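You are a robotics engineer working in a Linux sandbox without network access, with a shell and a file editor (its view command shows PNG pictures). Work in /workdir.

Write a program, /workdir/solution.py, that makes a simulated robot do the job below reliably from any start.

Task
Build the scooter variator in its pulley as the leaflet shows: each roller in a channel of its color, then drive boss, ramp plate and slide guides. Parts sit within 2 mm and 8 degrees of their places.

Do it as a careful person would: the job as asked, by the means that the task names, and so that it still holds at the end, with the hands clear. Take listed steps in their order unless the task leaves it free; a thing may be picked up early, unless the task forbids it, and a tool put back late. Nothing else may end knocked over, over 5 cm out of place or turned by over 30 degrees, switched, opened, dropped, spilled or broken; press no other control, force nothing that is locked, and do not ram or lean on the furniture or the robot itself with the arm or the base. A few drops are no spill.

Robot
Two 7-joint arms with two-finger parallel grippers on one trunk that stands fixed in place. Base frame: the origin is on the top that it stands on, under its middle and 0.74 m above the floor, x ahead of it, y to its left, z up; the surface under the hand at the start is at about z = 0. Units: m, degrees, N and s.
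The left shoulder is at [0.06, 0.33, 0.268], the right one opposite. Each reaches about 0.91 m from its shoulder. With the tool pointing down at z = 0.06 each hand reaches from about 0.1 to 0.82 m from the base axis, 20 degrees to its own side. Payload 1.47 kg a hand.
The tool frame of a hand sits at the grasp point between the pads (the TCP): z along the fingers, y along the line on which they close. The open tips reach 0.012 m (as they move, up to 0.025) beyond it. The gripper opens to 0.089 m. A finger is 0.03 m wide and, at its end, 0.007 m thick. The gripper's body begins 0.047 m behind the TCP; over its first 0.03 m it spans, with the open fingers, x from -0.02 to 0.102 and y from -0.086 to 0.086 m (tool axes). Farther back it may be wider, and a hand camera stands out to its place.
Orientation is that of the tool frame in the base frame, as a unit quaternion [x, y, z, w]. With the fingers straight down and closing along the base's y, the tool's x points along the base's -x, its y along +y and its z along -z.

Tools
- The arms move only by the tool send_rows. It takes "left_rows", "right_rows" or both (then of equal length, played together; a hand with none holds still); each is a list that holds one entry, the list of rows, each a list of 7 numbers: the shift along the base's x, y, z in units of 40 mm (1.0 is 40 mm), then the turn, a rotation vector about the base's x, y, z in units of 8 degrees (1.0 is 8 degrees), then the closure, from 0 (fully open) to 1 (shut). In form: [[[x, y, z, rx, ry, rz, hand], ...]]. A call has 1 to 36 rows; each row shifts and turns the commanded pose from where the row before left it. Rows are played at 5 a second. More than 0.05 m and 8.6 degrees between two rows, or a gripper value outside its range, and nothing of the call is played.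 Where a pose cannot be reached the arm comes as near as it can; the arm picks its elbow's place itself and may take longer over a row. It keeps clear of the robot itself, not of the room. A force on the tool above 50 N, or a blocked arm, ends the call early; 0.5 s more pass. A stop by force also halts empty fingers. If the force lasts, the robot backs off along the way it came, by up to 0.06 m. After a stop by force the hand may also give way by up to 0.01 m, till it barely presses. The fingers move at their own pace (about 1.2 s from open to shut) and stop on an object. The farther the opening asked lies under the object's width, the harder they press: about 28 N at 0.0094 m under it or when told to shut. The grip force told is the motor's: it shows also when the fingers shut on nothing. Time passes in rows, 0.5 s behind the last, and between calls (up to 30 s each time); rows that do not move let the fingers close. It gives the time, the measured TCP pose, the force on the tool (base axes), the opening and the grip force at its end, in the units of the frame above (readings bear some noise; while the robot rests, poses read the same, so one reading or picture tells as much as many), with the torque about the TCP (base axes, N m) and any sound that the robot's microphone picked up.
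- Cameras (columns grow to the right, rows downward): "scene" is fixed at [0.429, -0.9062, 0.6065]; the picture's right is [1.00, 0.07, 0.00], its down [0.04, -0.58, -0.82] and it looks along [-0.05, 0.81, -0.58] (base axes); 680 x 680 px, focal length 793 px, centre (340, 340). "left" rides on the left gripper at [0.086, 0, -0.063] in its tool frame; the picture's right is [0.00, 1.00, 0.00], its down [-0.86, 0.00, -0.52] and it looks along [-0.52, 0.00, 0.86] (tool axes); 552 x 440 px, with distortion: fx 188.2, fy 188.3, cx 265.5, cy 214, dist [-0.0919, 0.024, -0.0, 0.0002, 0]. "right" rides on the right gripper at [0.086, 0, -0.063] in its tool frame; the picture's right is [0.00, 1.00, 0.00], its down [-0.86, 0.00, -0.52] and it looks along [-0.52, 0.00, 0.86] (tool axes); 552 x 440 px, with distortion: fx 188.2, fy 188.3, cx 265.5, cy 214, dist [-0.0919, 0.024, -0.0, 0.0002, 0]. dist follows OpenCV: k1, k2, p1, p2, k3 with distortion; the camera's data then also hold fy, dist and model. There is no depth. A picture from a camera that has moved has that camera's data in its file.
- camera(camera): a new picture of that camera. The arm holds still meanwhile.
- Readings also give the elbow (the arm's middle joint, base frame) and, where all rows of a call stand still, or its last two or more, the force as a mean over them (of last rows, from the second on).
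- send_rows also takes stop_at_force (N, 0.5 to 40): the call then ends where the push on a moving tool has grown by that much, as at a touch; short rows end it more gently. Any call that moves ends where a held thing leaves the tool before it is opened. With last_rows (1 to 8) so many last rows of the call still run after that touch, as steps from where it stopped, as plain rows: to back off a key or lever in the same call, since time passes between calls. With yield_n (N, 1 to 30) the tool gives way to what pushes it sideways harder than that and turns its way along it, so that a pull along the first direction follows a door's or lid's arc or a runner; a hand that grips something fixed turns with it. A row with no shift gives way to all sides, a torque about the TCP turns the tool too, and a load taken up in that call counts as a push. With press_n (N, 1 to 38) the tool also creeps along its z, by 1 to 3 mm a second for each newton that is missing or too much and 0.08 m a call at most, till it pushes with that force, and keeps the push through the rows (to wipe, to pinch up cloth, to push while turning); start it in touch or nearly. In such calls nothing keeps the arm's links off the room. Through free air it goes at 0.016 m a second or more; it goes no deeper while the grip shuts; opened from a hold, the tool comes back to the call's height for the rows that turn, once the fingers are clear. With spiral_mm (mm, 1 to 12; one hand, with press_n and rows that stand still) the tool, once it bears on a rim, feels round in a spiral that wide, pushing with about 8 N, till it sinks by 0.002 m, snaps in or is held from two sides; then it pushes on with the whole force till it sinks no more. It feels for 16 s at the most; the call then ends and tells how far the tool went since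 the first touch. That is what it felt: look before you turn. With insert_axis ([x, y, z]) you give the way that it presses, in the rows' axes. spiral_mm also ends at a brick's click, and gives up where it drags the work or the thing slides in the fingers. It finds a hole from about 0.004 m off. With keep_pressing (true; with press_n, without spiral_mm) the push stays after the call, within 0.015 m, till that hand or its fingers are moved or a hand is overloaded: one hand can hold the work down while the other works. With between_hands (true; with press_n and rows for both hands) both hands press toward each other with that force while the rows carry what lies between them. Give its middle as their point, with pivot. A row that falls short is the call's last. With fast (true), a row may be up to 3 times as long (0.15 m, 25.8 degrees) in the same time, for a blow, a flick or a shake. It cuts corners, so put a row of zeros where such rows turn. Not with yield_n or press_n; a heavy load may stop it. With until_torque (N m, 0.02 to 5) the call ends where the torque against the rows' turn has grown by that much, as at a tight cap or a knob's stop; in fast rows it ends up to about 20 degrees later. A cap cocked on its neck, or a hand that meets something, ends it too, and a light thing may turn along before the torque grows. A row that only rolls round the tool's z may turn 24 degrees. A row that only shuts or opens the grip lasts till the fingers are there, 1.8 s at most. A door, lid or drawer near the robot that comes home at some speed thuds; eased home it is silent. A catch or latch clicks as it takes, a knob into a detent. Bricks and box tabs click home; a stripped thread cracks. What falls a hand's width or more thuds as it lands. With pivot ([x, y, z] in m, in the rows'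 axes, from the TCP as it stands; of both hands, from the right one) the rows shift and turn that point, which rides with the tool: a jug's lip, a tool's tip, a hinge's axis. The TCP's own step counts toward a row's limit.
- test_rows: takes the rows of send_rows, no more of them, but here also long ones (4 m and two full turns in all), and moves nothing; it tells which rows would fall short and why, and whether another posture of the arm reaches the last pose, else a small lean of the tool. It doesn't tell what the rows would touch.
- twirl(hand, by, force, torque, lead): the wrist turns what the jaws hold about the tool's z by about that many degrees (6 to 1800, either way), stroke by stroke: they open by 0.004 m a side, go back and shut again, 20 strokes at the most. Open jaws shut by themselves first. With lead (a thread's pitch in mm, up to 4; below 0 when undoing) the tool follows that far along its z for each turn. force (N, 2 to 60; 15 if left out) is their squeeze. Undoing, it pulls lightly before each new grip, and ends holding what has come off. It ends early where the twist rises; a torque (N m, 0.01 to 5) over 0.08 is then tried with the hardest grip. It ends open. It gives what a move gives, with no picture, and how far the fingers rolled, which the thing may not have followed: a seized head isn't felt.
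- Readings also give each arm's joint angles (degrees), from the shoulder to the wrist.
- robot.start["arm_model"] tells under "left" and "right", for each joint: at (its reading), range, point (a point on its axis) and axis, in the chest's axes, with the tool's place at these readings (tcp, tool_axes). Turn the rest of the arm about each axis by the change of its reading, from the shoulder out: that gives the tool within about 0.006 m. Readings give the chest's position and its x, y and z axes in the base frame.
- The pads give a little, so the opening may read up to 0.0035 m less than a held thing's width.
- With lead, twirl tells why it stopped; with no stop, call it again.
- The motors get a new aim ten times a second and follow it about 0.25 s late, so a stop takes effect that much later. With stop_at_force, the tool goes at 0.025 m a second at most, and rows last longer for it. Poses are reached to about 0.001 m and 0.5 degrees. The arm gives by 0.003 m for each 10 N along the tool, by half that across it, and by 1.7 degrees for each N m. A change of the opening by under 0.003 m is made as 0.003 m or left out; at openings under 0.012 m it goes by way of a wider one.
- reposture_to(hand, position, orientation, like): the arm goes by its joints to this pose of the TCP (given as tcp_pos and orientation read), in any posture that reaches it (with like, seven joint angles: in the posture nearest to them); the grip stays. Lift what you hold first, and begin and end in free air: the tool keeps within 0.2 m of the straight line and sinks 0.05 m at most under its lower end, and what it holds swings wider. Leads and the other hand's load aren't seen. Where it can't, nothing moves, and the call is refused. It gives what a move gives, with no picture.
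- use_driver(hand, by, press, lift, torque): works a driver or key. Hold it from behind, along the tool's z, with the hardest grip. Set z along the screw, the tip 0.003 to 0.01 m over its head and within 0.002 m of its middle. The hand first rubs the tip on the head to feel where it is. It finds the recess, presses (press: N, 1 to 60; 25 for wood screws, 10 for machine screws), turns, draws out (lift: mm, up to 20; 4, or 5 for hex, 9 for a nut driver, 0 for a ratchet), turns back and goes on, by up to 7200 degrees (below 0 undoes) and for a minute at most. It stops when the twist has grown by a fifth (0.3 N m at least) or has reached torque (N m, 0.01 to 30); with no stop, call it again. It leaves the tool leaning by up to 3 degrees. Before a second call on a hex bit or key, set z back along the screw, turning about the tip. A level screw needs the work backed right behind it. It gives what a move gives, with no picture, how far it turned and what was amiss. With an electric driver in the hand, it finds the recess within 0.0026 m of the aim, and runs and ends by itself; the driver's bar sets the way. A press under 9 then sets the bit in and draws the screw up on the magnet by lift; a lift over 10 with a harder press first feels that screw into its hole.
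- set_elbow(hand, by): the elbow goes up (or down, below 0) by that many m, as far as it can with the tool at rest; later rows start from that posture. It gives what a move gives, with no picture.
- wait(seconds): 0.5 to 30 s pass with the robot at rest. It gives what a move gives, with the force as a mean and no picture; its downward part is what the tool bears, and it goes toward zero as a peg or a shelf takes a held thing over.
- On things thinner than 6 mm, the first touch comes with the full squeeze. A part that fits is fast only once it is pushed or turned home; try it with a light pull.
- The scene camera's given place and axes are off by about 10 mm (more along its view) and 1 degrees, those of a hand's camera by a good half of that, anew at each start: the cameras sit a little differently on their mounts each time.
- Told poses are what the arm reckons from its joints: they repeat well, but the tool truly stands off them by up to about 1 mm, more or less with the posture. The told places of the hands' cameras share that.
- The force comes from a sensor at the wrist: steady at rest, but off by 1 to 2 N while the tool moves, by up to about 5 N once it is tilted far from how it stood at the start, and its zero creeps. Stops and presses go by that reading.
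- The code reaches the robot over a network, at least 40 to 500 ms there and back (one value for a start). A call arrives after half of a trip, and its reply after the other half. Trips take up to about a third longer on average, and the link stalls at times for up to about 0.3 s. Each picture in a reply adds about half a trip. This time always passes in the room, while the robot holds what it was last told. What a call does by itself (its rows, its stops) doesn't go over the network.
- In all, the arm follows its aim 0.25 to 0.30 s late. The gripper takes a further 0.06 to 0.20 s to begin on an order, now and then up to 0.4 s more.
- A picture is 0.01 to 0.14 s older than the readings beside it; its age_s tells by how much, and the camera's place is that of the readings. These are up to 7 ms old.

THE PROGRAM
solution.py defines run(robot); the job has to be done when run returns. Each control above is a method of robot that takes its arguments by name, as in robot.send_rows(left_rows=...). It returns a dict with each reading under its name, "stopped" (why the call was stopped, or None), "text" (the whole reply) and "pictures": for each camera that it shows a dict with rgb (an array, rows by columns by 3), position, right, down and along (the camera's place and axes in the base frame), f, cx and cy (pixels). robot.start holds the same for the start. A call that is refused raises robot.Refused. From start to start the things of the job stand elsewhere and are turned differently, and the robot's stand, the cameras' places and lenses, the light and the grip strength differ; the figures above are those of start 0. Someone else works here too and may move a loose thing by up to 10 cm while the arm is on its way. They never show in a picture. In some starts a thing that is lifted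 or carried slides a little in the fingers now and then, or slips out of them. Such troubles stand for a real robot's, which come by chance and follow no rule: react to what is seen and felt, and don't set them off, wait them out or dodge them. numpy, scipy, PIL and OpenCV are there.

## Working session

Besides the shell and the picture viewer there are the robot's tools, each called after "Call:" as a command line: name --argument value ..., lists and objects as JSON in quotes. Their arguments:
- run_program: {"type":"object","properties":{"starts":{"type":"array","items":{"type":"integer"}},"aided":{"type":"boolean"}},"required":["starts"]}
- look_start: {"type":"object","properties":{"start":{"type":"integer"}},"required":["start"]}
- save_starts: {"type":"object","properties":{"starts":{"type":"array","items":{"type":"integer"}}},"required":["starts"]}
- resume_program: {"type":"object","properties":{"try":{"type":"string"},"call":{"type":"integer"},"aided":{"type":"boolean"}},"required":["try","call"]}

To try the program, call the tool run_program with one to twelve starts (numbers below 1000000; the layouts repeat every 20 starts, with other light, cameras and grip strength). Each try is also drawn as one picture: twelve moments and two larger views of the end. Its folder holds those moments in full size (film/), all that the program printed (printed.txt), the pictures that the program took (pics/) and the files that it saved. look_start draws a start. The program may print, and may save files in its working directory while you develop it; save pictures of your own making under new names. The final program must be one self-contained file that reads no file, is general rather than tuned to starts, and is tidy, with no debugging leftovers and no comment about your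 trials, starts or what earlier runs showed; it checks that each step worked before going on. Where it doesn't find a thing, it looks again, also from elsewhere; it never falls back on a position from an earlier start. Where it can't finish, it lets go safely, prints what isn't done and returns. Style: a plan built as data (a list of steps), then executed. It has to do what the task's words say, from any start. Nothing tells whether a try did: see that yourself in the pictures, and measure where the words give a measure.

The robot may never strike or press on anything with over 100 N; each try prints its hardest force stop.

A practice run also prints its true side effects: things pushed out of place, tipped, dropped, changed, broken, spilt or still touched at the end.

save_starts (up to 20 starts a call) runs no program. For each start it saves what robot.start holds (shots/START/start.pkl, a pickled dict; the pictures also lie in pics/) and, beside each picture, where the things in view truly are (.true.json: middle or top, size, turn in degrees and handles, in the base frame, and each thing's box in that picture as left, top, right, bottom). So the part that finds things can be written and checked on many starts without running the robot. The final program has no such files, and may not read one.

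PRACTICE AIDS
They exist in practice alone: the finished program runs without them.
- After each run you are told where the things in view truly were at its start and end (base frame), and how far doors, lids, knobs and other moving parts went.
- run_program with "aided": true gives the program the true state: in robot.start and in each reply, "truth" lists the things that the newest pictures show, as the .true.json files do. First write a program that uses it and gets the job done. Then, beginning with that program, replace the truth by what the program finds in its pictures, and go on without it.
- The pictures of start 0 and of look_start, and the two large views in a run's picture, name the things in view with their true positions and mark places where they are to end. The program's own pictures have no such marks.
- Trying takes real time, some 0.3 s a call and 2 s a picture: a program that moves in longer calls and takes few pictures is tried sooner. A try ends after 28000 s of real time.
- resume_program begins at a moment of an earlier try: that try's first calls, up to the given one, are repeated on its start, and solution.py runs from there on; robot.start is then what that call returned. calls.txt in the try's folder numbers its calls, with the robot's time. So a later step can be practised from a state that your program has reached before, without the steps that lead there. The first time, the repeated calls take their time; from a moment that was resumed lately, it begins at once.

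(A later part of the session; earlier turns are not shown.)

```bash
cd /workdir && cat src/20_view.py src/22_shapes.py src/24_pulley.py
```

```text
# ---------------------------------------------------------------- pictures

MAT_COLOUR = np.array([0.80, 1.0, 0.83], np.float32)


def ramp(value, zero, one):
    return np.clip((value - zero) / (one - zero), 0, 1)


def finger_reach(opening):
    """How far the finger tips stand out beyond the TCP."""
    return 0.0255 - 0.0135 * (opening / 0.089) ** 3


class View:
    """A hand camera's picture. mount is the camera's shift and turn from its told place."""

    def __init__(self, picture, mount, tool=None, opening=None):
        self.picture, self.tool, self.opening = picture, tool, opening
        self.size = np.array(picture["rgb"].shape[1::-1])
        self.focal = np.array([picture["f"], picture.get("fy", picture["f"])])
        self.centre = np.array([picture["cx"], picture["cy"]])
        self.lens = np.array(picture.get("dist", np.zeros(5)), float)
        self.set_mount(mount)

    def set_mount(self, mount):
        told = np.column_stack([self.picture[name] for name in ("right", "down", "along")])
        told = Rotation.from_matrix(told)
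        self.position = self.picture["position"] + told.apply(mount[:3])
        self.axes = (told * Rotation.from_rotvec(mount[3:], degrees=True)).as_matrix()

    def project(self, points):
        local = (points - self.position) @ self.axes
        depth = np.maximum(local[..., 2], 1e-3)
        x, y = local[..., 0] / depth, local[..., 1] / depth
        k1, k2, p1, p2, k3 = self.lens
        r2 = np.minimum(x * x + y * y, 9.0)
        scale = 1 + r2 * (k1 + r2 * (k2 + r2 * k3))
        bent = np.stack([x * scale + 2 * p1 * x * y + p2 * (r2 + 2 * x * x),
                         y * scale + 2 * p2 * x * y + p1 * (r2 + 2 * y * y)], -1)
        return bent * self.focal + self.centre

    def rays(self, pixels):
        pixels = np.asarray(pixels, float)
        flat = ((pixels - self.centre) / self.focal).reshape(-1, 1, 2)
        flat = cv2.undistortPointsIter(flat, np.eye(3), self.lens, None, None, (3, 20, 1e-8))
        rays = np.column_stack([flat[:, 0], np.ones(len(flat))]) @ self.axes.T
        return (rays / norm(rays)[:, None]).reshape(pixels.shape[:-1] + (3,))

    def at_height(self, pixels, z):
        rays = self.rays(pixels)
        return self.position + rays * (z - self.position[2]) / np.minimum(rays[..., 2:], -1e-3)

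    def sample(self, image, points):
        """The image's values where the points show; nan outside the picture."""
        pixels = np.rint(self.project(points))
        inside = ((pixels >= 0) & (pixels < self.size)).all(-1)
        pixels = np.clip(pixels, 0, self.size - 1).astype(int)
        return np.where(inside, image[pixels[..., 1], pixels[..., 0]], np.nan)

    @cached_property
    def clear(self):
        """Where the hand's own fingers and body do not show."""
        clear = np.ones(self.size[::-1], np.uint8)
        clear[int(0.75 * self.size[1]):] = 0
        if self.tool is not None:
            pad, tip = self.opening / 2, finger_reach(self.opening)
            for side in (-1, 1):
                finger = [(x, side * y, z) for x in (-0.0165, 0.0165) for y, z in (
                    (pad - 0.0008, tip + 0.001), (pad + 0.009, tip + 0.001), (pad + 0.016, tip - 0.035),
                    (pad - 0.0008, -0.05), (pad + 0.05, -0.05))]
                cv2.fillConvexPoly(clear, cv2.convexHull(np.int32(self.project(carry(self.tool, finger)))), 0)
        return clear > 0

    @cached_property
    def colours(self):
        """The picture, balanced on the green mat, whose brightness becomes 1."""
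        rgb = self.picture["rgb"].astype(np.float32)
        red, green, blue = np.moveaxis(cv2.blur(rgb, (5, 5)), -1, 0)
        greenish = (green > 1.1 * red) & (green > blue) & (green < 1.6 * np.minimum(red, blue))
        if greenish.mean() < 0.01:
            return rgb / max(float(np.median(rgb)), 1.0)
        return rgb * (MAT_COLOUR / np.median(rgb[greenish], axis=0).clip(1))

    @cached_property
    def tints(self):
        """Greenness and, weakly, brightness: an image that shadows change little."""
        logs = np.log(cv2.GaussianBlur(self.colours, (0, 0), 0.5) + 0.15)
        return logs @ np.float32([[-2, 0.2], [4, 0.2], [-2, 0.2]])

    @cached_property
    def looks(self):
        """For each material, how much each pixel looks like it (0 to 1)."""
        red, green, blue = np.moveaxis(cv2.GaussianBlur(self.colours, (0, 0), 0.8) + 0.02, -1, 0)
        r, b = red / green, blue / green
        neutral = ramp(np.minimum(r, b), 0.80, 0.88) * ramp(np.maximum(r, b), 0.88, 0.95) \
            * ramp(np.maximum(r, b), 1.25, 1.15)
        mat = ramp(np.maximum(r, b), 0.97, 0.90) * ramp(np.minimum(r, b), 0.60, 0.68) * ramp(green, 0.25, 0.35)
        gold = ramp(b, 0.62, 0.48) * ramp(r, 1.55, 1.42) * ramp(r, 0.9, 1.05)
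        return {
            "mat": mat,
            "gold": gold,
            "steel": (1 - mat) * ramp(r - b, 0.45, 0.3),
            "paper": neutral * ramp(green, 0.55, 0.8),
            "grey": neutral * ramp(green, 0.35, 0.55),
            "dark": ramp(np.maximum(red, green), 0.62, 0.42) * (1 - gold),
            "red": ramp(r, 1.7, 2.3) * ramp(red, 0.3, 0.45) * ramp(b, 0.55, 0.7),
            "yellow": ramp(b, 0.42, 0.28) * ramp(r, 1.55, 1.42) * ramp(r, 0.9, 1.05),
        }


def match(views, pattern, spots):
    """How well a pattern of (points, material, weight) fits the views at each spot."""
    total = np.zeros(len(spots))
    for points, material, weight in pattern:
        points = placed(points, spots)
        values = np.array([view.sample(view.looks[material], points) for view in views])
        seen = np.isfinite(values).sum((0, 2))
        total += weight * np.nansum(values, (0, 2)) / np.maximum(seen, values.shape[2])
    return total


def best_match(views, pattern, spots):
    scores = np.concatenate([match(views, pattern, spots[i:i + 4000]) for i in range(0, len(spots), 4000)])
    return spots[scores.argmax()], scores.max()


# ---------------------------------------------------------------- the parts' shapes

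NOTCH_END, NOTCH_HALF_WIDTH = 40.0, 5.35     # in mm, like all figures of the shapes


@dataclass
class Solid:
    """A band between two loops of points, with a shade label for each face."""
    lower: np.ndarray
    upper: np.ndarray
    sides: list
    ends: tuple
    hollow: bool = False    # a gap with a shade of its own, which hides nothing


def tube(radius, z0, z1, sides, ends, count=24):
    return Solid(ring(radius, z0, count) * MM, ring(radius, z1, count) * MM,
                 [sides[i * len(sides) // count] for i in range(count)], ends)


def slotted(back, half_width, half_slot, z):
    half = [(back, half_width), (7.5, half_width), (7.5, half_slot), (-0.8, half_slot)]
    return np.array([(x, -y, z) for x, y in half] + [(x, y, z) for x, y in half[::-1]]) * MM


def plate_outline(z):
    """The plate's rim, dipping at the six ramps, with a notch at 0, 120 and 240 degrees."""
    notch = [(r, side * NOTCH_HALF_WIDTH, z) for r, side in ((52.75, -1), (NOTCH_END, -1), (NOTCH_END, 1), (52.75, 1))]
    angles = np.array([12, 17, 30, 43, 48, 60, 72, 77, 90, 103, 108])
    dips = 6.5 * (abs(wrap(angles - 30, 60)) < 15)
    third = np.vstack([notch, polar(53, angles, z - dips)])
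    return np.vstack([third @ turn("z", angle).T for angle in (0, 120, 240)]) * MM


SLOT = np.array([(-0.8, -2.3, 0), (7.5, -2.3, 0), (7.5, 2.3, 0), (-0.8, 2.3, 0)]) * MM
GUIDE_SIDES = [1, 2, 5, 6, 7, 2, 3, 4]
SHAPES = {
    "roller": [tube(10, -7.5, 7.5, [1], (2, 2))],
    "boss": [tube(13, 0, 32.5, [1, 2, 3, 4, 5, 6], (7, 7)), tube(16, 32.5, 34, [7], (7, 8)),
             tube(10, 34, 48.5, [9, 10, 11, 12, 13, 14], (7, 7)), tube(9.3, 48.5, 50, [15], (7, 16)),
             tube(5.8, 50, 50.01, [17], (17, 17))],
    "plate": [Solid(plate_outline(6.5), plate_outline(9), [1] * 45, (1, 1)),
              tube(16, 9, 19, [1], (1, 1)), tube(11, 19, 19.01, [2], (2, 2))],
    "guide": [Solid(slotted(-4.7, 4.4, 3.1, 0), slotted(-5.5, 5.1, 2.2, 5), GUIDE_SIDES, (8, 8)),
              Solid(slotted(-7.5, 8.5, 2.2, 5), slotted(-7.5, 8.5, 2.2, 15), GUIDE_SIDES, (8, 9)),
              Solid(SLOT, SLOT + 0.015 * UP, [10] * 4, (10, 10), hollow=True)],
}


def frame(axes=np.eye(3), origin=(0, 0, 0)):
    matrix = np.eye(4)
    matrix[:3, :3], matrix[:3, 3] = axes, origin
    return matrix


def carry(matrix, points):
    return np.asarray(points) @ matrix[:3, :3].T + matrix[:3, 3]


def corners(shape):
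    return np.vstack([loop for solid in shape for loop in (solid.lower, solid.upper)])


class Window:
    """The part of a view round a shape, to be compared with drawings of that shape."""
    FINE = 5

    def __init__(self, view, image, shape, where, margin):
        self.view, self.shape = view, shape
        pixels = view.project(carry(where, corners(shape)))
        self.low = np.clip(pixels.min(0) - margin, 0, view.size - 2).astype(int)
        high = np.clip(pixels.max(0) + margin + 1, self.low + 2, view.size).astype(int)
        self.size = high - self.low
        crop = np.s_[self.low[1]:high[1], self.low[0]:high[0]]
        self.image = np.atleast_3d(image[crop]).astype(np.float32)
        outline = np.zeros(self.size[::-1], np.uint8)
        cv2.fillConvexPoly(outline, cv2.convexHull(np.int32(pixels - self.low)), 1)
        near = cv2.distanceTransform(1 - outline, cv2.DIST_L2, 3) <= margin
        self.used = near & view.clear[crop]

    def labels(self, where):
        canvas = np.zeros(self.size[::-1] * self.FINE, np.uint8)
        eye = carry(np.linalg.inv(where), self.view.position)
        for solid in sorted(self.shape, key=lambda s: (not s.hollow, -abs(eye[2] - (s.lower + s.upper)[:, 2].mean() / 2))):
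            pixels = self.view.project(carry(where, [solid.lower, solid.upper]))
            lower, upper = np.rint(((pixels - self.low + 0.5) * self.FINE - 0.5) * 16).astype(np.int32)
            after = np.roll(np.arange(len(lower)), -1)
            middles = (solid.lower + solid.lower[after]) / 2
            normals = np.cross(solid.lower[after] - solid.lower, solid.upper - solid.lower)
            facing = ((eye - middles) * normals).sum(1) > 0
            for i in np.argsort(-norm(middles - eye)):
                if facing[i]:
                    quad = np.array([lower[i], lower[after[i]], upper[after[i]], upper[i]])
                    cv2.fillConvexPoly(canvas, quad, solid.sides[i], shift=4)
            if eye[2] < solid.lower[:, 2].min():
                cv2.fillPoly(canvas, [lower], solid.ends[0], shift=4)
            if eye[2] > solid.upper[:, 2].max():
                cv2.fillPoly(canvas, [upper], solid.ends[1], shift=4)
        return canvas

    def blurred(self, image, sigma):
        return cv2.GaussianBlur(image, (0, 0), sigma).reshape(*self.used.shape, -1)[self.used]

    def drawing(self, labels, shades, sigma):
        shrunk = cv2.resize(shades[labels], tuple(self.size), interpolation=cv2.INTER_AREA)
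        return self.blurred(shrunk, np.hypot(sigma, 0.5))

    def compare(self, where, sigma):
        """The shade of each face that fits best, and what then remains of the picture."""
        labels = self.labels(where)
        present = np.flatnonzero(np.bincount(labels.ravel()))
        cover = np.hstack([self.drawing(labels, np.float32(np.arange(20) == k), sigma) for k in present])
        seen = self.blurred(self.image, sigma)
        shades = np.zeros((20, seen.shape[1]), np.float32)
        shades[:] = mean = seen.mean(0) if len(seen) else 0
        shades[present] += np.linalg.solve(cover.T @ cover + 0.05 * np.eye(len(present)), cover.T @ (seen - mean))
        return shades, seen - cover @ shades[present], seen - mean


@dataclass
class Fit:
    where: np.ndarray
    misfit: float       # the share of the picture's contrast that the shape leaves unexplained
    shades: np.ndarray


def nudged(where, twist, pivot):
    axes = Rotation.from_rotvec(twist[3:], degrees=True).as_matrix()
    return frame(axes, pivot - axes @ pivot + twist[:3]) @ where


def shift(direction, leeway=0.01):
    """A freedom for fit_shape: (trial step, likely size in steps)."""
    return np.r_[np.asarray(direction) * 0.3 * MM, 0, 0, 0], leeway / (0.3 * MM)


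def spin(axis, leeway=30.0):
    return np.r_[0, 0, 0, np.asarray(axis) * 0.8], leeway / 0.8


ON_TOP = (shift([1, 0, 0]), shift([0, 1, 0]), spin(UP))


def fit_shape(views, paint, shape, where, freedoms=ON_TOP, blurs=(2.5, 1.3, 0.6)):
    """Moves the shape, within its freedoms, till its drawing matches paint(view) in all views."""
    steps = np.array([step for step, _ in freedoms])
    stiffness = np.array([leeway for _, leeway in freedoms]) ** -2.0
    start, pivot = where, carry(where, corners(shape)).mean(0)
    moved = np.zeros(len(steps))
    images = [paint(view) for view in views]
    for sigma in blurs:
        windows = [Window(v, image, shape, where, 3 + 3 * sigma) for v, image in zip(views, images)]
        for _ in range(6):
            normal, pull = np.diag(stiffness), -stiffness * moved
            compared = [window.compare(where, sigma) for window in windows]
            for window, (shades, rest, _) in zip(windows, compared):
                if not len(rest):
                    continue
                ends = [[window.drawing(window.labels(nudged(start, (moved + way * unit) @ steps, pivot)), shades, sigma)
                         for way in (1, -1)] for unit in np.eye(len(steps))]
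                slopes = np.array([(plus - minus).ravel() / 2 for plus, minus in ends])
                noise = (rest ** 2).mean() + 1e-6
                weights = 1 / (noise + rest.ravel() ** 2 / 6) / (8 + 12 * sigma ** 2)
                normal = normal + (slopes * weights) @ slopes.T
                pull = pull + (slopes * weights) @ rest.ravel()
            change = np.linalg.solve(normal, pull)
            moved = moved + change / max(1, abs(change).max() / (5 * sigma))
            where = nudged(start, moved @ steps, pivot)
            if abs(change).max() < 0.15 * sigma:
                break
    misfit = sum((rest ** 2).sum() for _, rest, _ in compared) + 1e-6
    return Fit(where, misfit / (sum((all_ ** 2).sum() for _, _, all_ in compared) + 1e-6), compared[-1][0])


# ---------------------------------------------------------------- the pulley

RIM_Z, HUB_Z, FIN_Z = 45.0 * MM, 46.0 * MM, 60.0 * MM
CHANNELS = {"red": (0, 120, 240), "yellow": (60, 180, 300)}
FINS, GUIDE_RADIUS = (30, 150, 270), 46.0 * MM


@dataclass
class Edges:
    """Points at which a warm colour ends, with the ways out of that colour and along its edge."""
    points: np.ndarray
    outward: np.ndarray
    along: np.ndarray

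    @classmethod
    def repeated(cls, rows, angles):
        return cls(*(np.vstack([np.array(vectors, float) @ t.T for t in turn("z", angles)]) for vectors in zip(*rows)))

    def find(self, view, where, reach):
        """Where they show, near their expected places: (whether each does, pixels, normals)."""
        points = carry(where, self.points)
        pixels = view.project(points)
        along, outward = (view.project(carry(where, self.points + 1e-4 * way)) - pixels
                          for way in (self.along, self.outward))
        normals = along[:, ::-1] * [1, -1] / norm(along)[:, None].clip(1e-9)
        normals *= np.sign((normals * outward).sum(1))[:, None]
        offsets = span(reach + 0.75, 0.25)
        line = pixels[:, None] + normals[:, None] * offsets[:, None]
        warmth = view.colours[..., 0] - view.colours[..., 2]
        profile = map_coordinates(warmth, [line[..., 1], line[..., 0]], order=3, prefilter=False)
        fall, offsets = profile[:, :-4] - profile[:, 4:], offsets[2:-2]
        peak = fall[:, 1:-1].argmax(1) + 1
        before, top, after = (fall[np.arange(len(peak)), peak + k] for k in (-1, 0, 1))
        found = offsets[peak] + 0.125 * (before - after) / np.minimum(before - 2 * top + after, -1e-9)
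        shows = (top >= np.maximum(before, after)) & (top > 0.05) & (view.sample(view.clear, points) > 0)
        return shows, pixels + normals * found[:, None], normals


def mark_edges(inner, outer, half_width, count):
    """The edges of a colour mark that runs from one (radius, z) to another."""
    inner, outer = (np.array([r, 0, z]) * MM for r, z in (inner, outer))
    radial, across = (outer - inner) / norm(outer - inner), np.array([0, 1.0, 0])
    for side in (-1, 1):
        for t in np.linspace(0.25, 0.75, count):
            yield inner + t * (outer - inner) + side * half_width * MM * across, side * across, radial
        for t in (-0.55, 0, 0.55):
            yield (outer if side > 0 else inner) + t * half_width * MM * across, side * radial, across


def plate_edges():
    """The edges of the plate's flat top in and between its notches."""
    radial, across = np.eye(3)[:2]
    for side in (-1, 1):
        for r in np.linspace(41.5, 51, 7):
            yield np.array([r, side * NOTCH_HALF_WIDTH, 9]) * MM, -side * across, radial
        for y in (1, 2.3, 3.6):
            yield np.array([NOTCH_END, side * y, 9]) * MM, radial, across
        for angle in side * np.array([8.5, 12.5]), 60 + side * np.array([2.5, 7.5]):
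            yield from zip(polar(52.5, angle, 9) * MM, polar(1, angle), polar(1, angle + 90))


MARKS = Edges.repeated([*mark_edges((56.9, 45.0), (60.0, 45.0), 6.05, 2),
                        *mark_edges((36.3, 28.2), (54.2, 34.5), 5.9, 4)], range(0, 360, 60))
PLATE_EDGES = Edges.repeated(list(plate_edges()), (0, 120, 240))


def pulley_frame(spot):
    """spot is (x, y, yaw of a red channel, height offset)."""
    return frame(turn("z", spot[2]), [spot[0], spot[1], spot[3]])


def hidden_in_pulley(eye, points):
    """Which points the pulley's own rim, hub or walls hide from the eye (in its frame)."""
    ways = (eye - points) / norm(eye - points)[:, None]
    path = points[:, None] + ways[:, None] * np.arange(0.004, 0.04, 0.001)[:, None]
    radius, z = norm(path[..., :2]), path[..., 2]
    aside = abs(radius * np.sin(np.radians(wrap(bearing(path), 60))))
    walls = (abs(aside - 0.0095) < 0.002) & (z < 0.0345 + 0.13 * radius) & (radius < 0.06)
    return (walls | ((z < HUB_Z) & ((radius < 0.021) | (abs(radius - 0.058) < 0.003)))).any(1)


def fit_pulley(views, spots, mount=None, rim_only=False):
    """Refines the pulley's spot, starting from one guess for each view.

    With a mount, that is refined too and set on the views. Returns (spot, mount, the number
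    of edges per view that agree)."""
    spot, calibrating = np.mean(spots, 0), mount is not None
    scale = np.array([MM, MM, 1, MM] + [MM, MM, MM, 1, 1, 1] * calibrating)
    origin = np.r_[spot[:3], 0, np.zeros(6 * calibrating)]
    leeway = np.array([50, 50, 50, 0.01 if calibrating else 1.0] + [10, 10, 10, 2, 2, 2] * calibrating)
    values = (np.r_[spot, mount if calibrating else []] - origin) / scale
    on_rim = MARKS.points[:, 2] > RIM_Z - MM

    def errors(values):
        now = origin + values * scale
        points = carry(pulley_frame(now[:4]), MARKS.points)
        result = []
        for view, (shows, pixels, normals) in zip(views, edges):
            if calibrating:
                view.set_mount(now[4:])
            result.append(((view.project(points) - pixels) * normals).sum(1)[shows])
        return np.concatenate(result + [0.3 * values / leeway])

    for reach in (2.5, 1.5, 1.25):
        edges = [MARKS.find(view, pulley_frame(guess), reach) for view, guess in zip(views, spots)]
        for view, guess, (shows, _, _) in zip(views, spots, edges):
            eye = carry(np.linalg.inv(pulley_frame(guess)), view.position)
            shows &= on_rim if rim_only else on_rim | ~hidden_in_pulley(eye, MARKS.points)
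        values = least_squares(errors, values, loss="soft_l1", f_scale=0.15).x
        agreeing = (abs(errors(values)[:-len(values)]) < 0.5).sum() / len(views)
        now = origin + values * scale
        spots = [now[:4]] * len(views)
    return now[:4], now[4:], agreeing


def fit_plate(view, where):
    """Refines the frame of a level plate by its notches. Returns it and how many edges agree."""
    eye = carry(np.linalg.inv(where), view.position)
    wall_shows = ((eye - PLATE_EDGES.points) * PLATE_EDGES.outward).sum(1) > 0
    edges = replace(PLATE_EDGES, points=PLATE_EDGES.points - 0.0025 * UP * wall_shows[:, None])

    def moved(values):
        return where @ frame(turn("z", values[2]), [values[0] * MM, values[1] * MM, 0])

    def errors(values):
        misses = ((view.project(carry(moved(values), edges.points)) - pixels) * normals).sum(1)
        return np.r_[misses[shows], values / 30]

    fits = []
    for yaw in (0, -5, 5):
        values = np.array([0.0, 0.0, yaw])
        for reach in (5, 2.5, 1.5):
            shows, pixels, normals = edges.find(view, moved(values), reach)
            values = least_squares(errors, values, loss="soft_l1", f_scale=0.2).x
        fits.append((moved(values), (abs(errors(values)[:-3]) < 0.6).sum()))
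    return max(fits, key=lambda fit: fit[1])


def notch_offsets(spot, plate):
    """For each fin, how far the plate's notch lies from its place there: (outward, sideways)."""
    notches = carry(np.linalg.inv(pulley_frame(spot)) @ plate, polar(GUIDE_RADIUS, (0, 120, 240)))
    offsets = {fin: (notches @ turn("z", fin))[:, :2] - [GUIDE_RADIUS, 0] for fin in FINS}
    return {fin: min(three, key=norm) for fin, three in offsets.items()}


def marks_pattern(rim_only=False):
    pattern = []
    for colour, angles in CHANNELS.items():
        turns = [turn("z", angle).T for angle in angles]
        rim = np.vstack([polar(58.4 * MM, [-3.5, 0, 3.5], RIM_Z) @ t for t in turns])
        floor = np.array([(r, y, 0.0155 + 0.35 * r) for r, y in lattice([0.039, 0.045, 0.051], [-0.004, 0.004])])
        material = "gold" if colour == "yellow" else colour
        pattern.append((rim, material, 1))
        if not rim_only:
            pattern.append((np.vstack([floor @ t for t in turns]), material, 1))
    return pattern


def spot_pulley(views, spots):
    """The pulley's rough place among the spots, by its round look."""
    pattern = [(ring(0.005, 0.04, 5), "dark", 1), (ring(0.045, 0.032, 24), "red", 3),
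               (ring(0.045, 0.032, 24), "gold", 1), (ring(0.028, 0.035, 12), "grey", 1),
               (ring(0.05, 0.04, 16), "mat", -1), (ring(0.073, 0.008, 16), "dark", 1),
               (ring(0.11, 0.0, 16), "mat", 1), (ring(0.028, 0.035, 12), "gold", -2)]
    return best_match(views, pattern, spots)


def match_marks(view, centre, reach, yaws, rim_only=False):
    """The spot near centre at which the colour marks fit the view best."""
    pattern = marks_pattern(rim_only)
    spots = lattice(span(reach, 0.002), span(reach, 0.002), yaws) + [*centre[:2], 0]
    spot, _ = best_match([view], pattern, spots)
    spot, score = best_match([view], pattern, spot + lattice(span(0.002, 0.0005), span(0.002, 0.0005), span(3, 0.75)))
    return np.r_[spot, 0.0], score / len(pattern)
```

```bash
cd /workdir && cat dev/debug.py dev/ev.py dev/res.sh dev/build.sh dev/ld.py dev/stub.py dev/sh.py dev/sub.py
```

```text
# ======== development hooks ========
import pickle, traceback, inspect, base64, time as _time
np.set_printoptions(suppress=True, linewidth=200)
_LOG, _SHOP, _STATES, _CALLS, _LAST = [], [], {}, [0], {}
import builtins as _b
_TRACE = open('trace.txt', 'w')
def print(*a):
    _b.print(*a, file=_TRACE, flush=True)
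    t = ' '.join(map(str, a))
    if t.startswith(('The variator', 'Not done', 'CRASH')): _b.print(t[-400:])
class _Robot:
    def __init__(s, r): s._r = r; s.start = r.start; s.Refused = r.Refused
    def __getattr__(s, n):
        f = getattr(s._r, n)
        def g(**k):
            _CALLS[0] += 1; d = f(**k); _LAST['reply'] = d
            if d.get('stopped') and 'as much as was asked' not in d['stopped']: print('    [call %d STOP] %s' % (_CALLS[0], d['stopped'][:200]))
            if 'sound' in d['text'].lower() or 'click' in d['text'].lower(): print('    [sound]', [l for l in d['text'].split('\n') if 'sound' in l.lower() or 'click' in l.lower()])
            return d
        return g
_look = Hand.look
def _logged_look(self):
    v = _look(self); reply = _LAST['reply']
    tags = [f.function for f in inspect.stack()[1:3]]
    _LOG.append(dict(tag=tags[tags[0] == 'look_at'], side=self.side, pic=v.picture, tool=self.tool, w=self.opening, mount=self.mount.copy(),
                     load=None if self.load is None else (self.load.kind.name, self.load.where.copy()), truth=reply.get('truth'),
                     pulley=None if _SHOP[0].pulley is None else _SHOP[0].pulley.copy(), call=_CALLS[0], done=len(_SHOP[0].done)))
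    note = ''
    T = reply.get('truth')
    if T and self.load is not None:
        pts = corners(self.load.kind.solids); mid = carry(self.tool @ self.load.where, (pts.min(0) + pts.max(0)) / 2)
        c = [t for t in T if t['name'] == self.load.kind.name]
        if c:
            t = min(c, key=lambda t: norm(t['centre'] - mid)); e = (t['centre'] - mid) @ self.tool[:3, :3] * 1000
            note += ' held %s tilt %s%s' % (e.round(1), t.get('tilt'), ' SLID' if norm(e) > 2.2 else '')
    if T and _LOG[-1]['tag'] in ('review',):
        P = [t for t in T if t['name'] == 'variator pulley']
        for t in T:
            if P and t['name'] in ('slide guide', 'ramp plate') and t['centre'][2] > 0.04:
                d = np.subtract(t['centre'], P[0]['centre'])
                note += ' %s r%.1f z%.0f tilt%d yaw%d;' % (t['name'][-5:], norm(d[:2]) * 1e3, t['centre'][2] * 1e3, t['tilt'], wrap(t['yaw'] - P[0]['yaw'] - 30 * (t['name'] == 'slide guide'), 120))
    print('    [pic %d %s]' % (len(_LOG) - 1, _LOG[-1]['tag']) + note)
    return v
Hand.look = _logged_look
_init = Workshop.__init__
def _shop_init(self, robot):
    _SHOP.append(self); _init(self, robot)
Workshop.__init__ = _shop_init
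def _reaches(self, poses):
    rows = self.rows(np.array(poses))
    t = self.robot.test_rows(**{f"{self.side}_rows": [rows]})["text"]
    ok = "every row is in reach" in t.lower()
    if not ok: print('    [unreach]', self.side, np.round(poses[-1], 3), len(rows), t[:200])
    return ok
Hand.reaches = _reaches
_attempt = Workshop.attempt
def _saving_attempt(s, step):
    if s.hand is not None:
        _STATES[_CALLS[0]] = dict(pulley=s.pulley.copy(), done=[PLAN.index(d) for d in s.done], room=dict(s.room.__dict__), bare=np.packbits(s.bare),
            parts=[(KINDS.index(p.kind), p.position, p.doubt, p.where, p.astray) for p in s.parts], hand=s.hands.index(s.hand),
            hands=[(h.mount, h.calibrated, h.closure) for h in s.hands])
    print('    [state at call %d, cpu %.0f]' % (_CALLS[0], _time.process_time()))
    return _attempt(s, step)
Workshop.attempt = _saving_attempt
def _restore(s, blob):
    d = pickle.loads(base64.b64decode(blob))
    s.pulley = d['pulley']; s.done = {PLAN[i] for i in d['done']}; s.room = Room(np.zeros(3)); s.room.__dict__.update(d['room'])
    s.bare = np.unpackbits(d['bare'])[:s.bare.size].reshape(s.bare.shape) > 0
    s.parts = [Part(KINDS[k], *rest) for k, *rest in d['parts']]; s.hand = s.hands[d['hand']]
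    for h, (m, c, cl) in zip(s.hands, d['hands']): h.mount, h.calibrated, h.closure = m, c, cl
_run = run
def run(robot):
    try:
        _run(_Robot(robot))
    except Exception:
        print('CRASH', traceback.format_exc())
    finally:
        print('[calls %d]' % _CALLS[0])
        pickle.dump(_LOG, open('log.pkl', 'wb')); pickle.dump(_STATES, open('states.pkl', 'wb'))
"""ev.py RUN [verbose]: events of each start of a run"""
import os,sys,glob,re
for run in sys.argv[1].split(','):
  for d in sorted(glob.glob(f'/workdir/runs/{int(run):03d}_*'),key=lambda s:int(s.split('start')[-1])):
    print('==',d.split('/')[-1]); last=''
    for l in open(d+'/trace.txt' if os.path.exists(d+'/trace.txt') else d+'/printed.txt'):
        l=l.rstrip()
        if '[state at' in l: last=re.search(r'call (\d+)',l).group(1)
        if (not l.startswith(' ') and (':' in l or 'built' in l or '[calls' in l)) or any(k in l for k in ('STOP','astray','SLID','?','CRASH','Error','set down','slide True')):
            print(' ',last,l.strip()[:170])
#!/bin/bash
# res.sh RUN CALL [extra.py]
cd /workdir
python3 - "$@" <<'P' > /tmp/res.py
import sys,pickle,glob,base64
run,call=int(sys.argv[1]),int(sys.argv[2])
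d=pickle.load(open(glob.glob(f'/workdir/runs/{run:03d}_*/states.pkl')[0],'rb'))[call]
print('_BLOB=%r'%base64.b64encode(pickle.dumps(d)))
print('def _look_round(s):\n    _CALLS[0]=%d\n    _restore(s,_BLOB)\nWorkshop.look_round=_look_round'%call)
if len(sys.argv)>3: print(open(sys.argv[3]).read())
P
dev/build.sh /tmp/res.py
#!/bin/bash
cd /workdir
if [ "$1" = final ]; then cat src/*.py | grep -v '# dbg$' > solution.py; else cat src/*.py dev/debug.py $1 > solution.py; fi
python3 -c "import ast;ast.parse(open('solution.py').read())" && wc -l solution.py
import glob,pickle,json,sys,time
import numpy as np
np.set_printoptions(suppress=True,linewidth=200)
exec(compile(''.join(open(f).read() for f in sorted(glob.glob('/workdir/src/*.py'))),'solution_src','exec'))
sys.path.insert(0,'/workdir/dev')
from vw import *
def truth(i):
    th={}
    for cam in ('scene','left','right'):
        for t in json.load(open(f'/workdir/shots/{i}/pics/000_{cam}.true.json'))['things']: th.setdefault((t['name'],tuple(t['centre'])),t)
    return list(th.values())
def start(i): return pickle.load(open(f'/workdir/shots/{i}/start.pkl','rb'))
def mk(l): return View(l['pic'],l['mount'],l['tool'],l['w'])
def zoom(v,centre,h,z,gamma=.6):
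    c=v.project(np.array(centre)); lo=np.round(c).astype(int)-h
    im=cv2.copyMakeBorder(v.picture['rgb'],200,200,200,200,0)[lo[1]+200:lo[1]+200+2*h,lo[0]+200:lo[0]+200+2*h]
    im=(255*(cv2.resize(im,None,fx=z,fy=z,interpolation=cv2.INTER_CUBIC)/255.)**gamma).astype(np.uint8)
    def line(pts,col=(0,255,255),closed=True):
        cv2.polylines(im,[np.int32(((v.project(np.array(pts))-lo+.5)*z-.5)*16)],closed,col,1,cv2.LINE_AA,4)
    return im,line
def outline(v,shape,where,h=25,z=8,gamma=.55,draw=True):
    im,line=zoom(v,carry(where,corners(shape)).mean(0),h,z,gamma)
    if draw:
        for s in shape: line(carry(where,s.upper)); line(carry(where,s.lower),(255,0,255))
    return im
exec(open('/workdir/dev/ld.py').read())
class Stub:
    class Refused(Exception): pass
    def __init__(s,i): s.start=start(i); s.state=dict(s.start); s.n=0
    def send_rows(s,**k):
        for side in HANDS:
            for row in k.get(side+'_rows',[[]])[0]:
                s.state[side+'_tcp_pos']=np.array(s.state[side+'_tcp_pos'])+0.04*np.array(row[:3])
                s.state[side+'_orientation']=(Rotation.from_rotvec(8*np.array(row[3:6]),degrees=True)*Rotation.from_quat(s.state[side+'_orientation'])).as_quat()
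        return dict(s.state,stopped=None)
    def test_rows(s,**k): return dict(text='every row is in reach')
    def camera(s,camera): return s.start
def shop_of(i):
    shop=Workshop(Stub(i)); shop.look_round()
    P=[t for t in truth(i) if t['name']=='variator pulley'][0]
    shop.pulley=np.array([*P['centre'][:2],P['yaw'],0.0])
    # the mat as the calibration views would show it: the wall is 0.48 behind the pulley
    return shop
import sys; sys.path.insert(0,'/workdir/dev')
from vw import *
run=sys.argv[1]; L=load(run); idx=[int(a) for a in sys.argv[2].split(',')]
h=int(sys.argv[3]) if len(sys.argv)>3 else 110; cy=int(sys.argv[4]) if len(sys.argv)>4 else 240
ims=[]
for i in idx:
    im=crop(L[i]['pic']['rgb'],L[i]['pic']['cx'],cy,h,1,0.7); im=cv2.resize(im,(500,500),interpolation=cv2.INTER_CUBIC)
    cv2.putText(im,f"{i} {L[i]['tag']}",(5,20),0,0.7,(255,0,255),2); ims.append(im)
mont(ims,3)
def sub(path, a, b, n=1):
    path='/workdir/src/'+path
    s=open(path).read(); assert a in s, (path,a); open(path,'w').write(s.replace(a,b,n))
def between(path, a, b, new):
    path='/workdir/src/'+path
    s=open(path).read(); i=s.index(a); j=s.index(b,i) if b else len(s); open(path,'w').write(s[:i]+new+s[j:])
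```

```bash
cd /workdir && cat runs/024_start16/trace.txt | cut -c1-260 | tail -70
```

```text
    [pic 5 examine]
    [pic 6 examine]
    hypotheses [(0, 0.027), (0, 0.026), (0, 0.026), (1, 0.228)]
    tilted 0.6 0.027
    examined [ 184.3 -106.    24.9] 0.5 [ 184.2 -107.3   20.5] 114.4 up [ 0. -1.  0.] 0.026
    choices [(4.4, [0.18, -0.11], 'right', True), (3.6, [0.18, -0.11], 'left', True), (1.0, [0.18, -0.11], 'right', False)]
    [pic 7 pick]
    again [ 0.1  0.1 -0.1] 0.069 grasp [-66.   0.] 0.015 0.028999999999999998
    gripped 0.0147 [-0.  -0.  -0.6] [-0.1 -0.2  0. ]
    [pic 8 seat_straight] held [-0.7  0.6 -0.6] tilt 90
    pulley [-0.42 -0.74 -0.02 -0.62] 67.0
    down [-0.6 -0.2  0.1 -0.1 -0.1] [ 0.1 -0.3 -0.1]
    [pic 9 review]
    pulley [ 0.3   1.42  3.76 -0.07] 138.0
red roller at 120 degrees
    [state at call 46, cpu 4]
    choices [(3.3, [0.15, -0.18], 'left', True), (3.2, [0.11, -0.08], 'right', True), (3.1, [0.15, -0.18], 'right', True)]
    [pic 10 calibrate]
    [pic 11 calibrate]
    [pic 12 calibrate]
    [pic 13 calibrate]
    [pic 14 calibrate]
  calibrated left [ 0.3571 -0.2782 78.6022  0.    ] [ 0.0044  0.0022  0.0069 -0.5721 -0.1965  0.4362] 116.8 5
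    [unreach] left [  0.074  -0.178   0.1   180.      0.   ] 6 left hand would fall short: row 3, 4, 5, 6 (row 3: the arm would meet the other arm; short by 0.028 m and 3.0 degrees; no clear posture reaches the last pose from here; it does with the tool turned
    [unreach] left [  0.079  -0.15    0.1   160.      0.   ] 6 left hand would fall short: row 3, 4, 5, 6 (row 3: the arm would meet the other arm; short by 0.025 m and 5.0 degrees; no clear posture reaches the last pose from here; it does with the tool turned
    [unreach] left [  0.093  -0.126   0.1   140.      0.   ] 6 left hand would fall short: row 3, 4, 5, 6 (row 3: the arm would meet the other arm; short by 0.007 m and 2.0 degrees; another posture of the arm reaches the last pose)
    [unreach] left [  0.114  -0.109   0.1   120.      0.   ] 6 left hand would fall short: row 4, 5, 6 (row 4: the arm would meet the other arm; short by 0.047 m and 17.0 degrees; another posture of the arm reaches the last pose)
    [pic 15 examine]
    [pic 16 examine]
    hypotheses [(0, 0.026), (0, 0.026), (0, 0.026), (1, 0.252), (1, 0.258)]
    tilted 1.4 0.024
    examined [ 157.3 -177.2   21.2] 0.2 [ 156.6 -177.1   20.1] 114.3 up [ 0. -1.  0.] 0.026
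    choices [(4.2, [0.16, -0.18], 'left', True), (2.8, [0.16, -0.18], 'right', True), (1.0, [0.16, -0.18], 'left', False)]
    [pic 17 pick]
    again [-0.   0.   0.6] 0.061 grasp [-246.    0.] 0.015 0.028999999999999998
    gripped 0.0147 [-0.1 -0.7 -0. ] [ 0.2 -0.3  0. ]
    [unreach] left [   0.322   -0.29     0.07  -161.398    0.   ] 8 left hand would fall short: row 1, 2, 3, 4, 5, 6, 7, 8 (row 1: the arm would meet the other arm; short by 0.02 m and 0.0 degrees; another posture of the arm reaches the last pose)
    [unreach] left [   0.322   -0.29     0.07  -161.398    0.   ] 7 left hand would fall short: row 1, 2, 3, 4, 5, 6, 7 (row 1: the arm would meet the other arm; short by 0.02 m and 0.0 degrees; another posture of the arm reaches the last pose)
    [unreach] left [   0.322   -0.29     0.07  -161.398    0.   ] 7 left hand would fall short: row 1, 2, 3, 4, 5, 6, 7 (row 1: the arm would meet the other arm; short by 0.02 m and 0.0 degrees; another posture of the arm reaches the last pose)
    [unreach] left [ 0.321 -0.29   0.07  18.602  0.   ] 8 left hand would fall short: row 1, 2, 3, 4, 5, 6, 7 (row 1: the arm would meet the other arm; short by 0.02 m and 0.0 degrees; another posture of the arm reaches the last pose)
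    [unreach] left [ 0.321 -0.29   0.07  18.602  0.   ] 7 left hand would fall short: row 1, 2, 3, 4, 5, 6 (row 1: the arm would meet the other arm; short by 0.02 m and 0.0 degrees; another posture of the arm reaches the last pose)
    [unreach] left [ 0.321 -0.29   0.07  18.602  0.   ] 7 left hand would fall short: row 1, 2, 3, 4, 5, 6 (row 1: the arm would meet the other arm; short by 0.02 m and 0.0 degrees; another posture of the arm reaches the last pose)
    [unreach] left [   0.317   -0.292    0.073 -161.398   12.   ] 8 left hand would fall short: row 1, 2, 3, 4, 5, 6, 7, 8 (row 1: the arm would meet the other arm; short by 0.02 m and 0.0 degrees; another posture of the arm reaches the last pose)
    [unreach] left [   0.317   -0.292    0.073 -161.398   12.   ] 7 left hand would fall short: row 1, 2, 3, 4, 5, 6, 7 (row 1: the arm would meet the other arm; short by 0.02 m and 0.0 degrees; another posture of the arm reaches the last pose)
    [unreach] left [   0.317   -0.292    0.073 -161.398   12.   ] 7 left hand would fall short: row 1, 2, 3, 4, 5, 6, 7 (row 1: the arm would meet the other arm; short by 0.02 m and 0.0 degrees; another posture of the arm reaches the last pose)
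    [unreach] left [  0.316  -0.292   0.073  18.602 -12.   ] 8 left hand would fall short: row 1, 2, 3, 4, 5, 6, 7, 8 (row 1: the arm would meet the other arm; short by 0.02 m and 0.0 degrees; another posture of the arm reaches the last pose)
    [unreach] left [  0.316  -0.292   0.073  18.602 -12.   ] 7 left hand would fall short: row 1, 2, 3, 4, 5, 6, 7 (row 1: the arm would meet the other arm; short by 0.02 m and 0.0 degrees; another posture of the arm reaches the last pose)
    [unreach] left [  0.316  -0.292   0.073  18.602 -12.   ] 7 left hand would fall short: row 1, 2, 3, 4, 5, 6, 7 (row 1: the arm would meet the other arm; short by 0.02 m and 0.0 degrees; another posture of the arm reaches the last pose)
    [unreach] left [   0.327   -0.288    0.073 -161.398  -12.   ] 8 left hand would fall short: row 1, 2, 3, 4, 5, 6, 7, 8 (row 1: the arm would meet the other arm; short by 0.02 m and 0.0 degrees; another posture of the arm reaches the last pose)
    [unreach] left [   0.327   -0.288    0.073 -161.398  -12.   ] 7 left hand would fall short: row 1, 2, 3, 4, 5, 6, 7 (row 1: the arm would meet the other arm; short by 0.02 m and 0.0 degrees; another posture of the arm reaches the last pose)
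    [unreach] left [   0.327   -0.288    0.073 -161.398  -12.   ] 7 left hand would fall short: row 1, 2, 3, 4, 5, 6, 7 (row 1: the arm would meet the other arm; short by 0.02 m and 0.0 degrees; another posture of the arm reaches the last pose)
red roller at 120 degrees: the left hand finds no way
    [unreach] left [  0.27   -0.131   0.035 120.      0.   ] 7 left hand would fall short: row 1 (row 1: the arm would meet the other arm; short by 0.02 m and 0.0 degrees; another posture of the arm reaches the last pose)
    [unreach] left [  0.271  -0.13    0.035 150.      0.   ] 7 left hand would fall short: row 1, 2 (row 1: the arm would meet the other arm; short by 0.02 m and 0.0 degrees; another posture of the arm reaches the last pose)
    [unreach] left [  0.269  -0.128   0.035 120.      6.   ] 7 left hand would fall short: row 1 (row 1: the arm would meet the other arm; short by 0.02 m and 0.0 degrees; another posture of the arm reaches the last pose)
    [unreach] left [  0.272  -0.133   0.035 120.     -6.   ] 7 left hand would fall short: row 1 (row 1: the arm would meet the other arm; short by 0.02 m and 0.0 degrees; another posture of the arm reaches the last pose)
    [unreach] left [ 0.27  -0.131  0.035 90.     0.   ] 7 left hand would fall short: row 1 (row 1: the arm would meet the other arm; short by 0.02 m and 0.0 degrees; another posture of the arm reaches the last pose)
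    [unreach] left [  0.273  -0.132   0.035 150.     -6.   ] 7 left hand would fall short: row 1, 2 (row 1: the arm would meet the other arm; short by 0.02 m and 0.0 degrees; another posture of the arm reaches the last pose)
    [unreach] left [  0.268  -0.129   0.035 150.      6.   ] 7 left hand would fall short: row 1 (row 1: the arm would meet the other arm; short by 0.02 m and 0.0 degrees; another posture of the arm reaches the last pose)
    [unreach] left [  0.268  -0.126   0.035 120.     12.   ] 7 left hand would fall short: row 1 (row 1: the arm would meet the other arm; short by 0.02 m and 0.0 degrees; another posture of the arm reaches the last pose)
    [unreach] left [ 0.27  -0.133  0.035 90.    -6.   ] 7 left hand would fall short: row 1 (row 1: the arm would meet the other arm; short by 0.02 m and 0.0 degrees; another posture of the arm reaches the last pose)
    [unreach] left [ 0.27  -0.128  0.035 90.     6.   ] 7 left hand would fall short: row 1 (row 1: the arm would meet the other arm; short by 0.02 m and 0.0 degrees; another posture of the arm reaches the last pose)
    [unreach] left [ 0.27  -0.131  0.035 60.     0.   ] 7 left hand would fall short: row 1 (row 1: the arm would meet the other arm; short by 0.02 m and 0.0 degrees; another posture of the arm reaches the last pose)
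    [unreach] left [  0.266  -0.128   0.035 150.     12.   ] 7 left hand would fall short: row 1 (row 1: the arm would meet the other arm; short by 0.02 m and 0.0 degrees; another posture of the arm reaches the last pose)
    [unreach] left [  0.266  -0.124   0.034 120.     18.   ] 7 left hand would fall short: row 1 (row 1: the arm would meet the other arm; short by 0.02 m and 0.0 degrees; another posture of the arm reaches the last pose)
    [unreach] left [ 0.27  -0.125  0.035 90.    12.   ] 7 left hand would fall short: row 1 (row 1: the arm would meet the other arm; short by 0.02 m and 0.0 degrees; another posture of the arm reaches the last pose)
    [unreach] left [ 0.268 -0.133  0.035 60.    -6.   ] 7 left hand would fall short: row 1 (row 1: the arm would meet the other arm; short by 0.02 m and 0.0 degrees; another posture of the arm reaches the last pose)
Giving up: the left hand finds no way
Not done: red roller at 120 degrees, red roller at 240 degrees, yellow roller at 60 degrees, yellow roller at 180 degrees, yellow roller at 300 degrees, drive boss, ramp plate, slide guide at 30 degrees, slide guide at 150 degrees, slide guide at 270 degrees
[calls 119]
```

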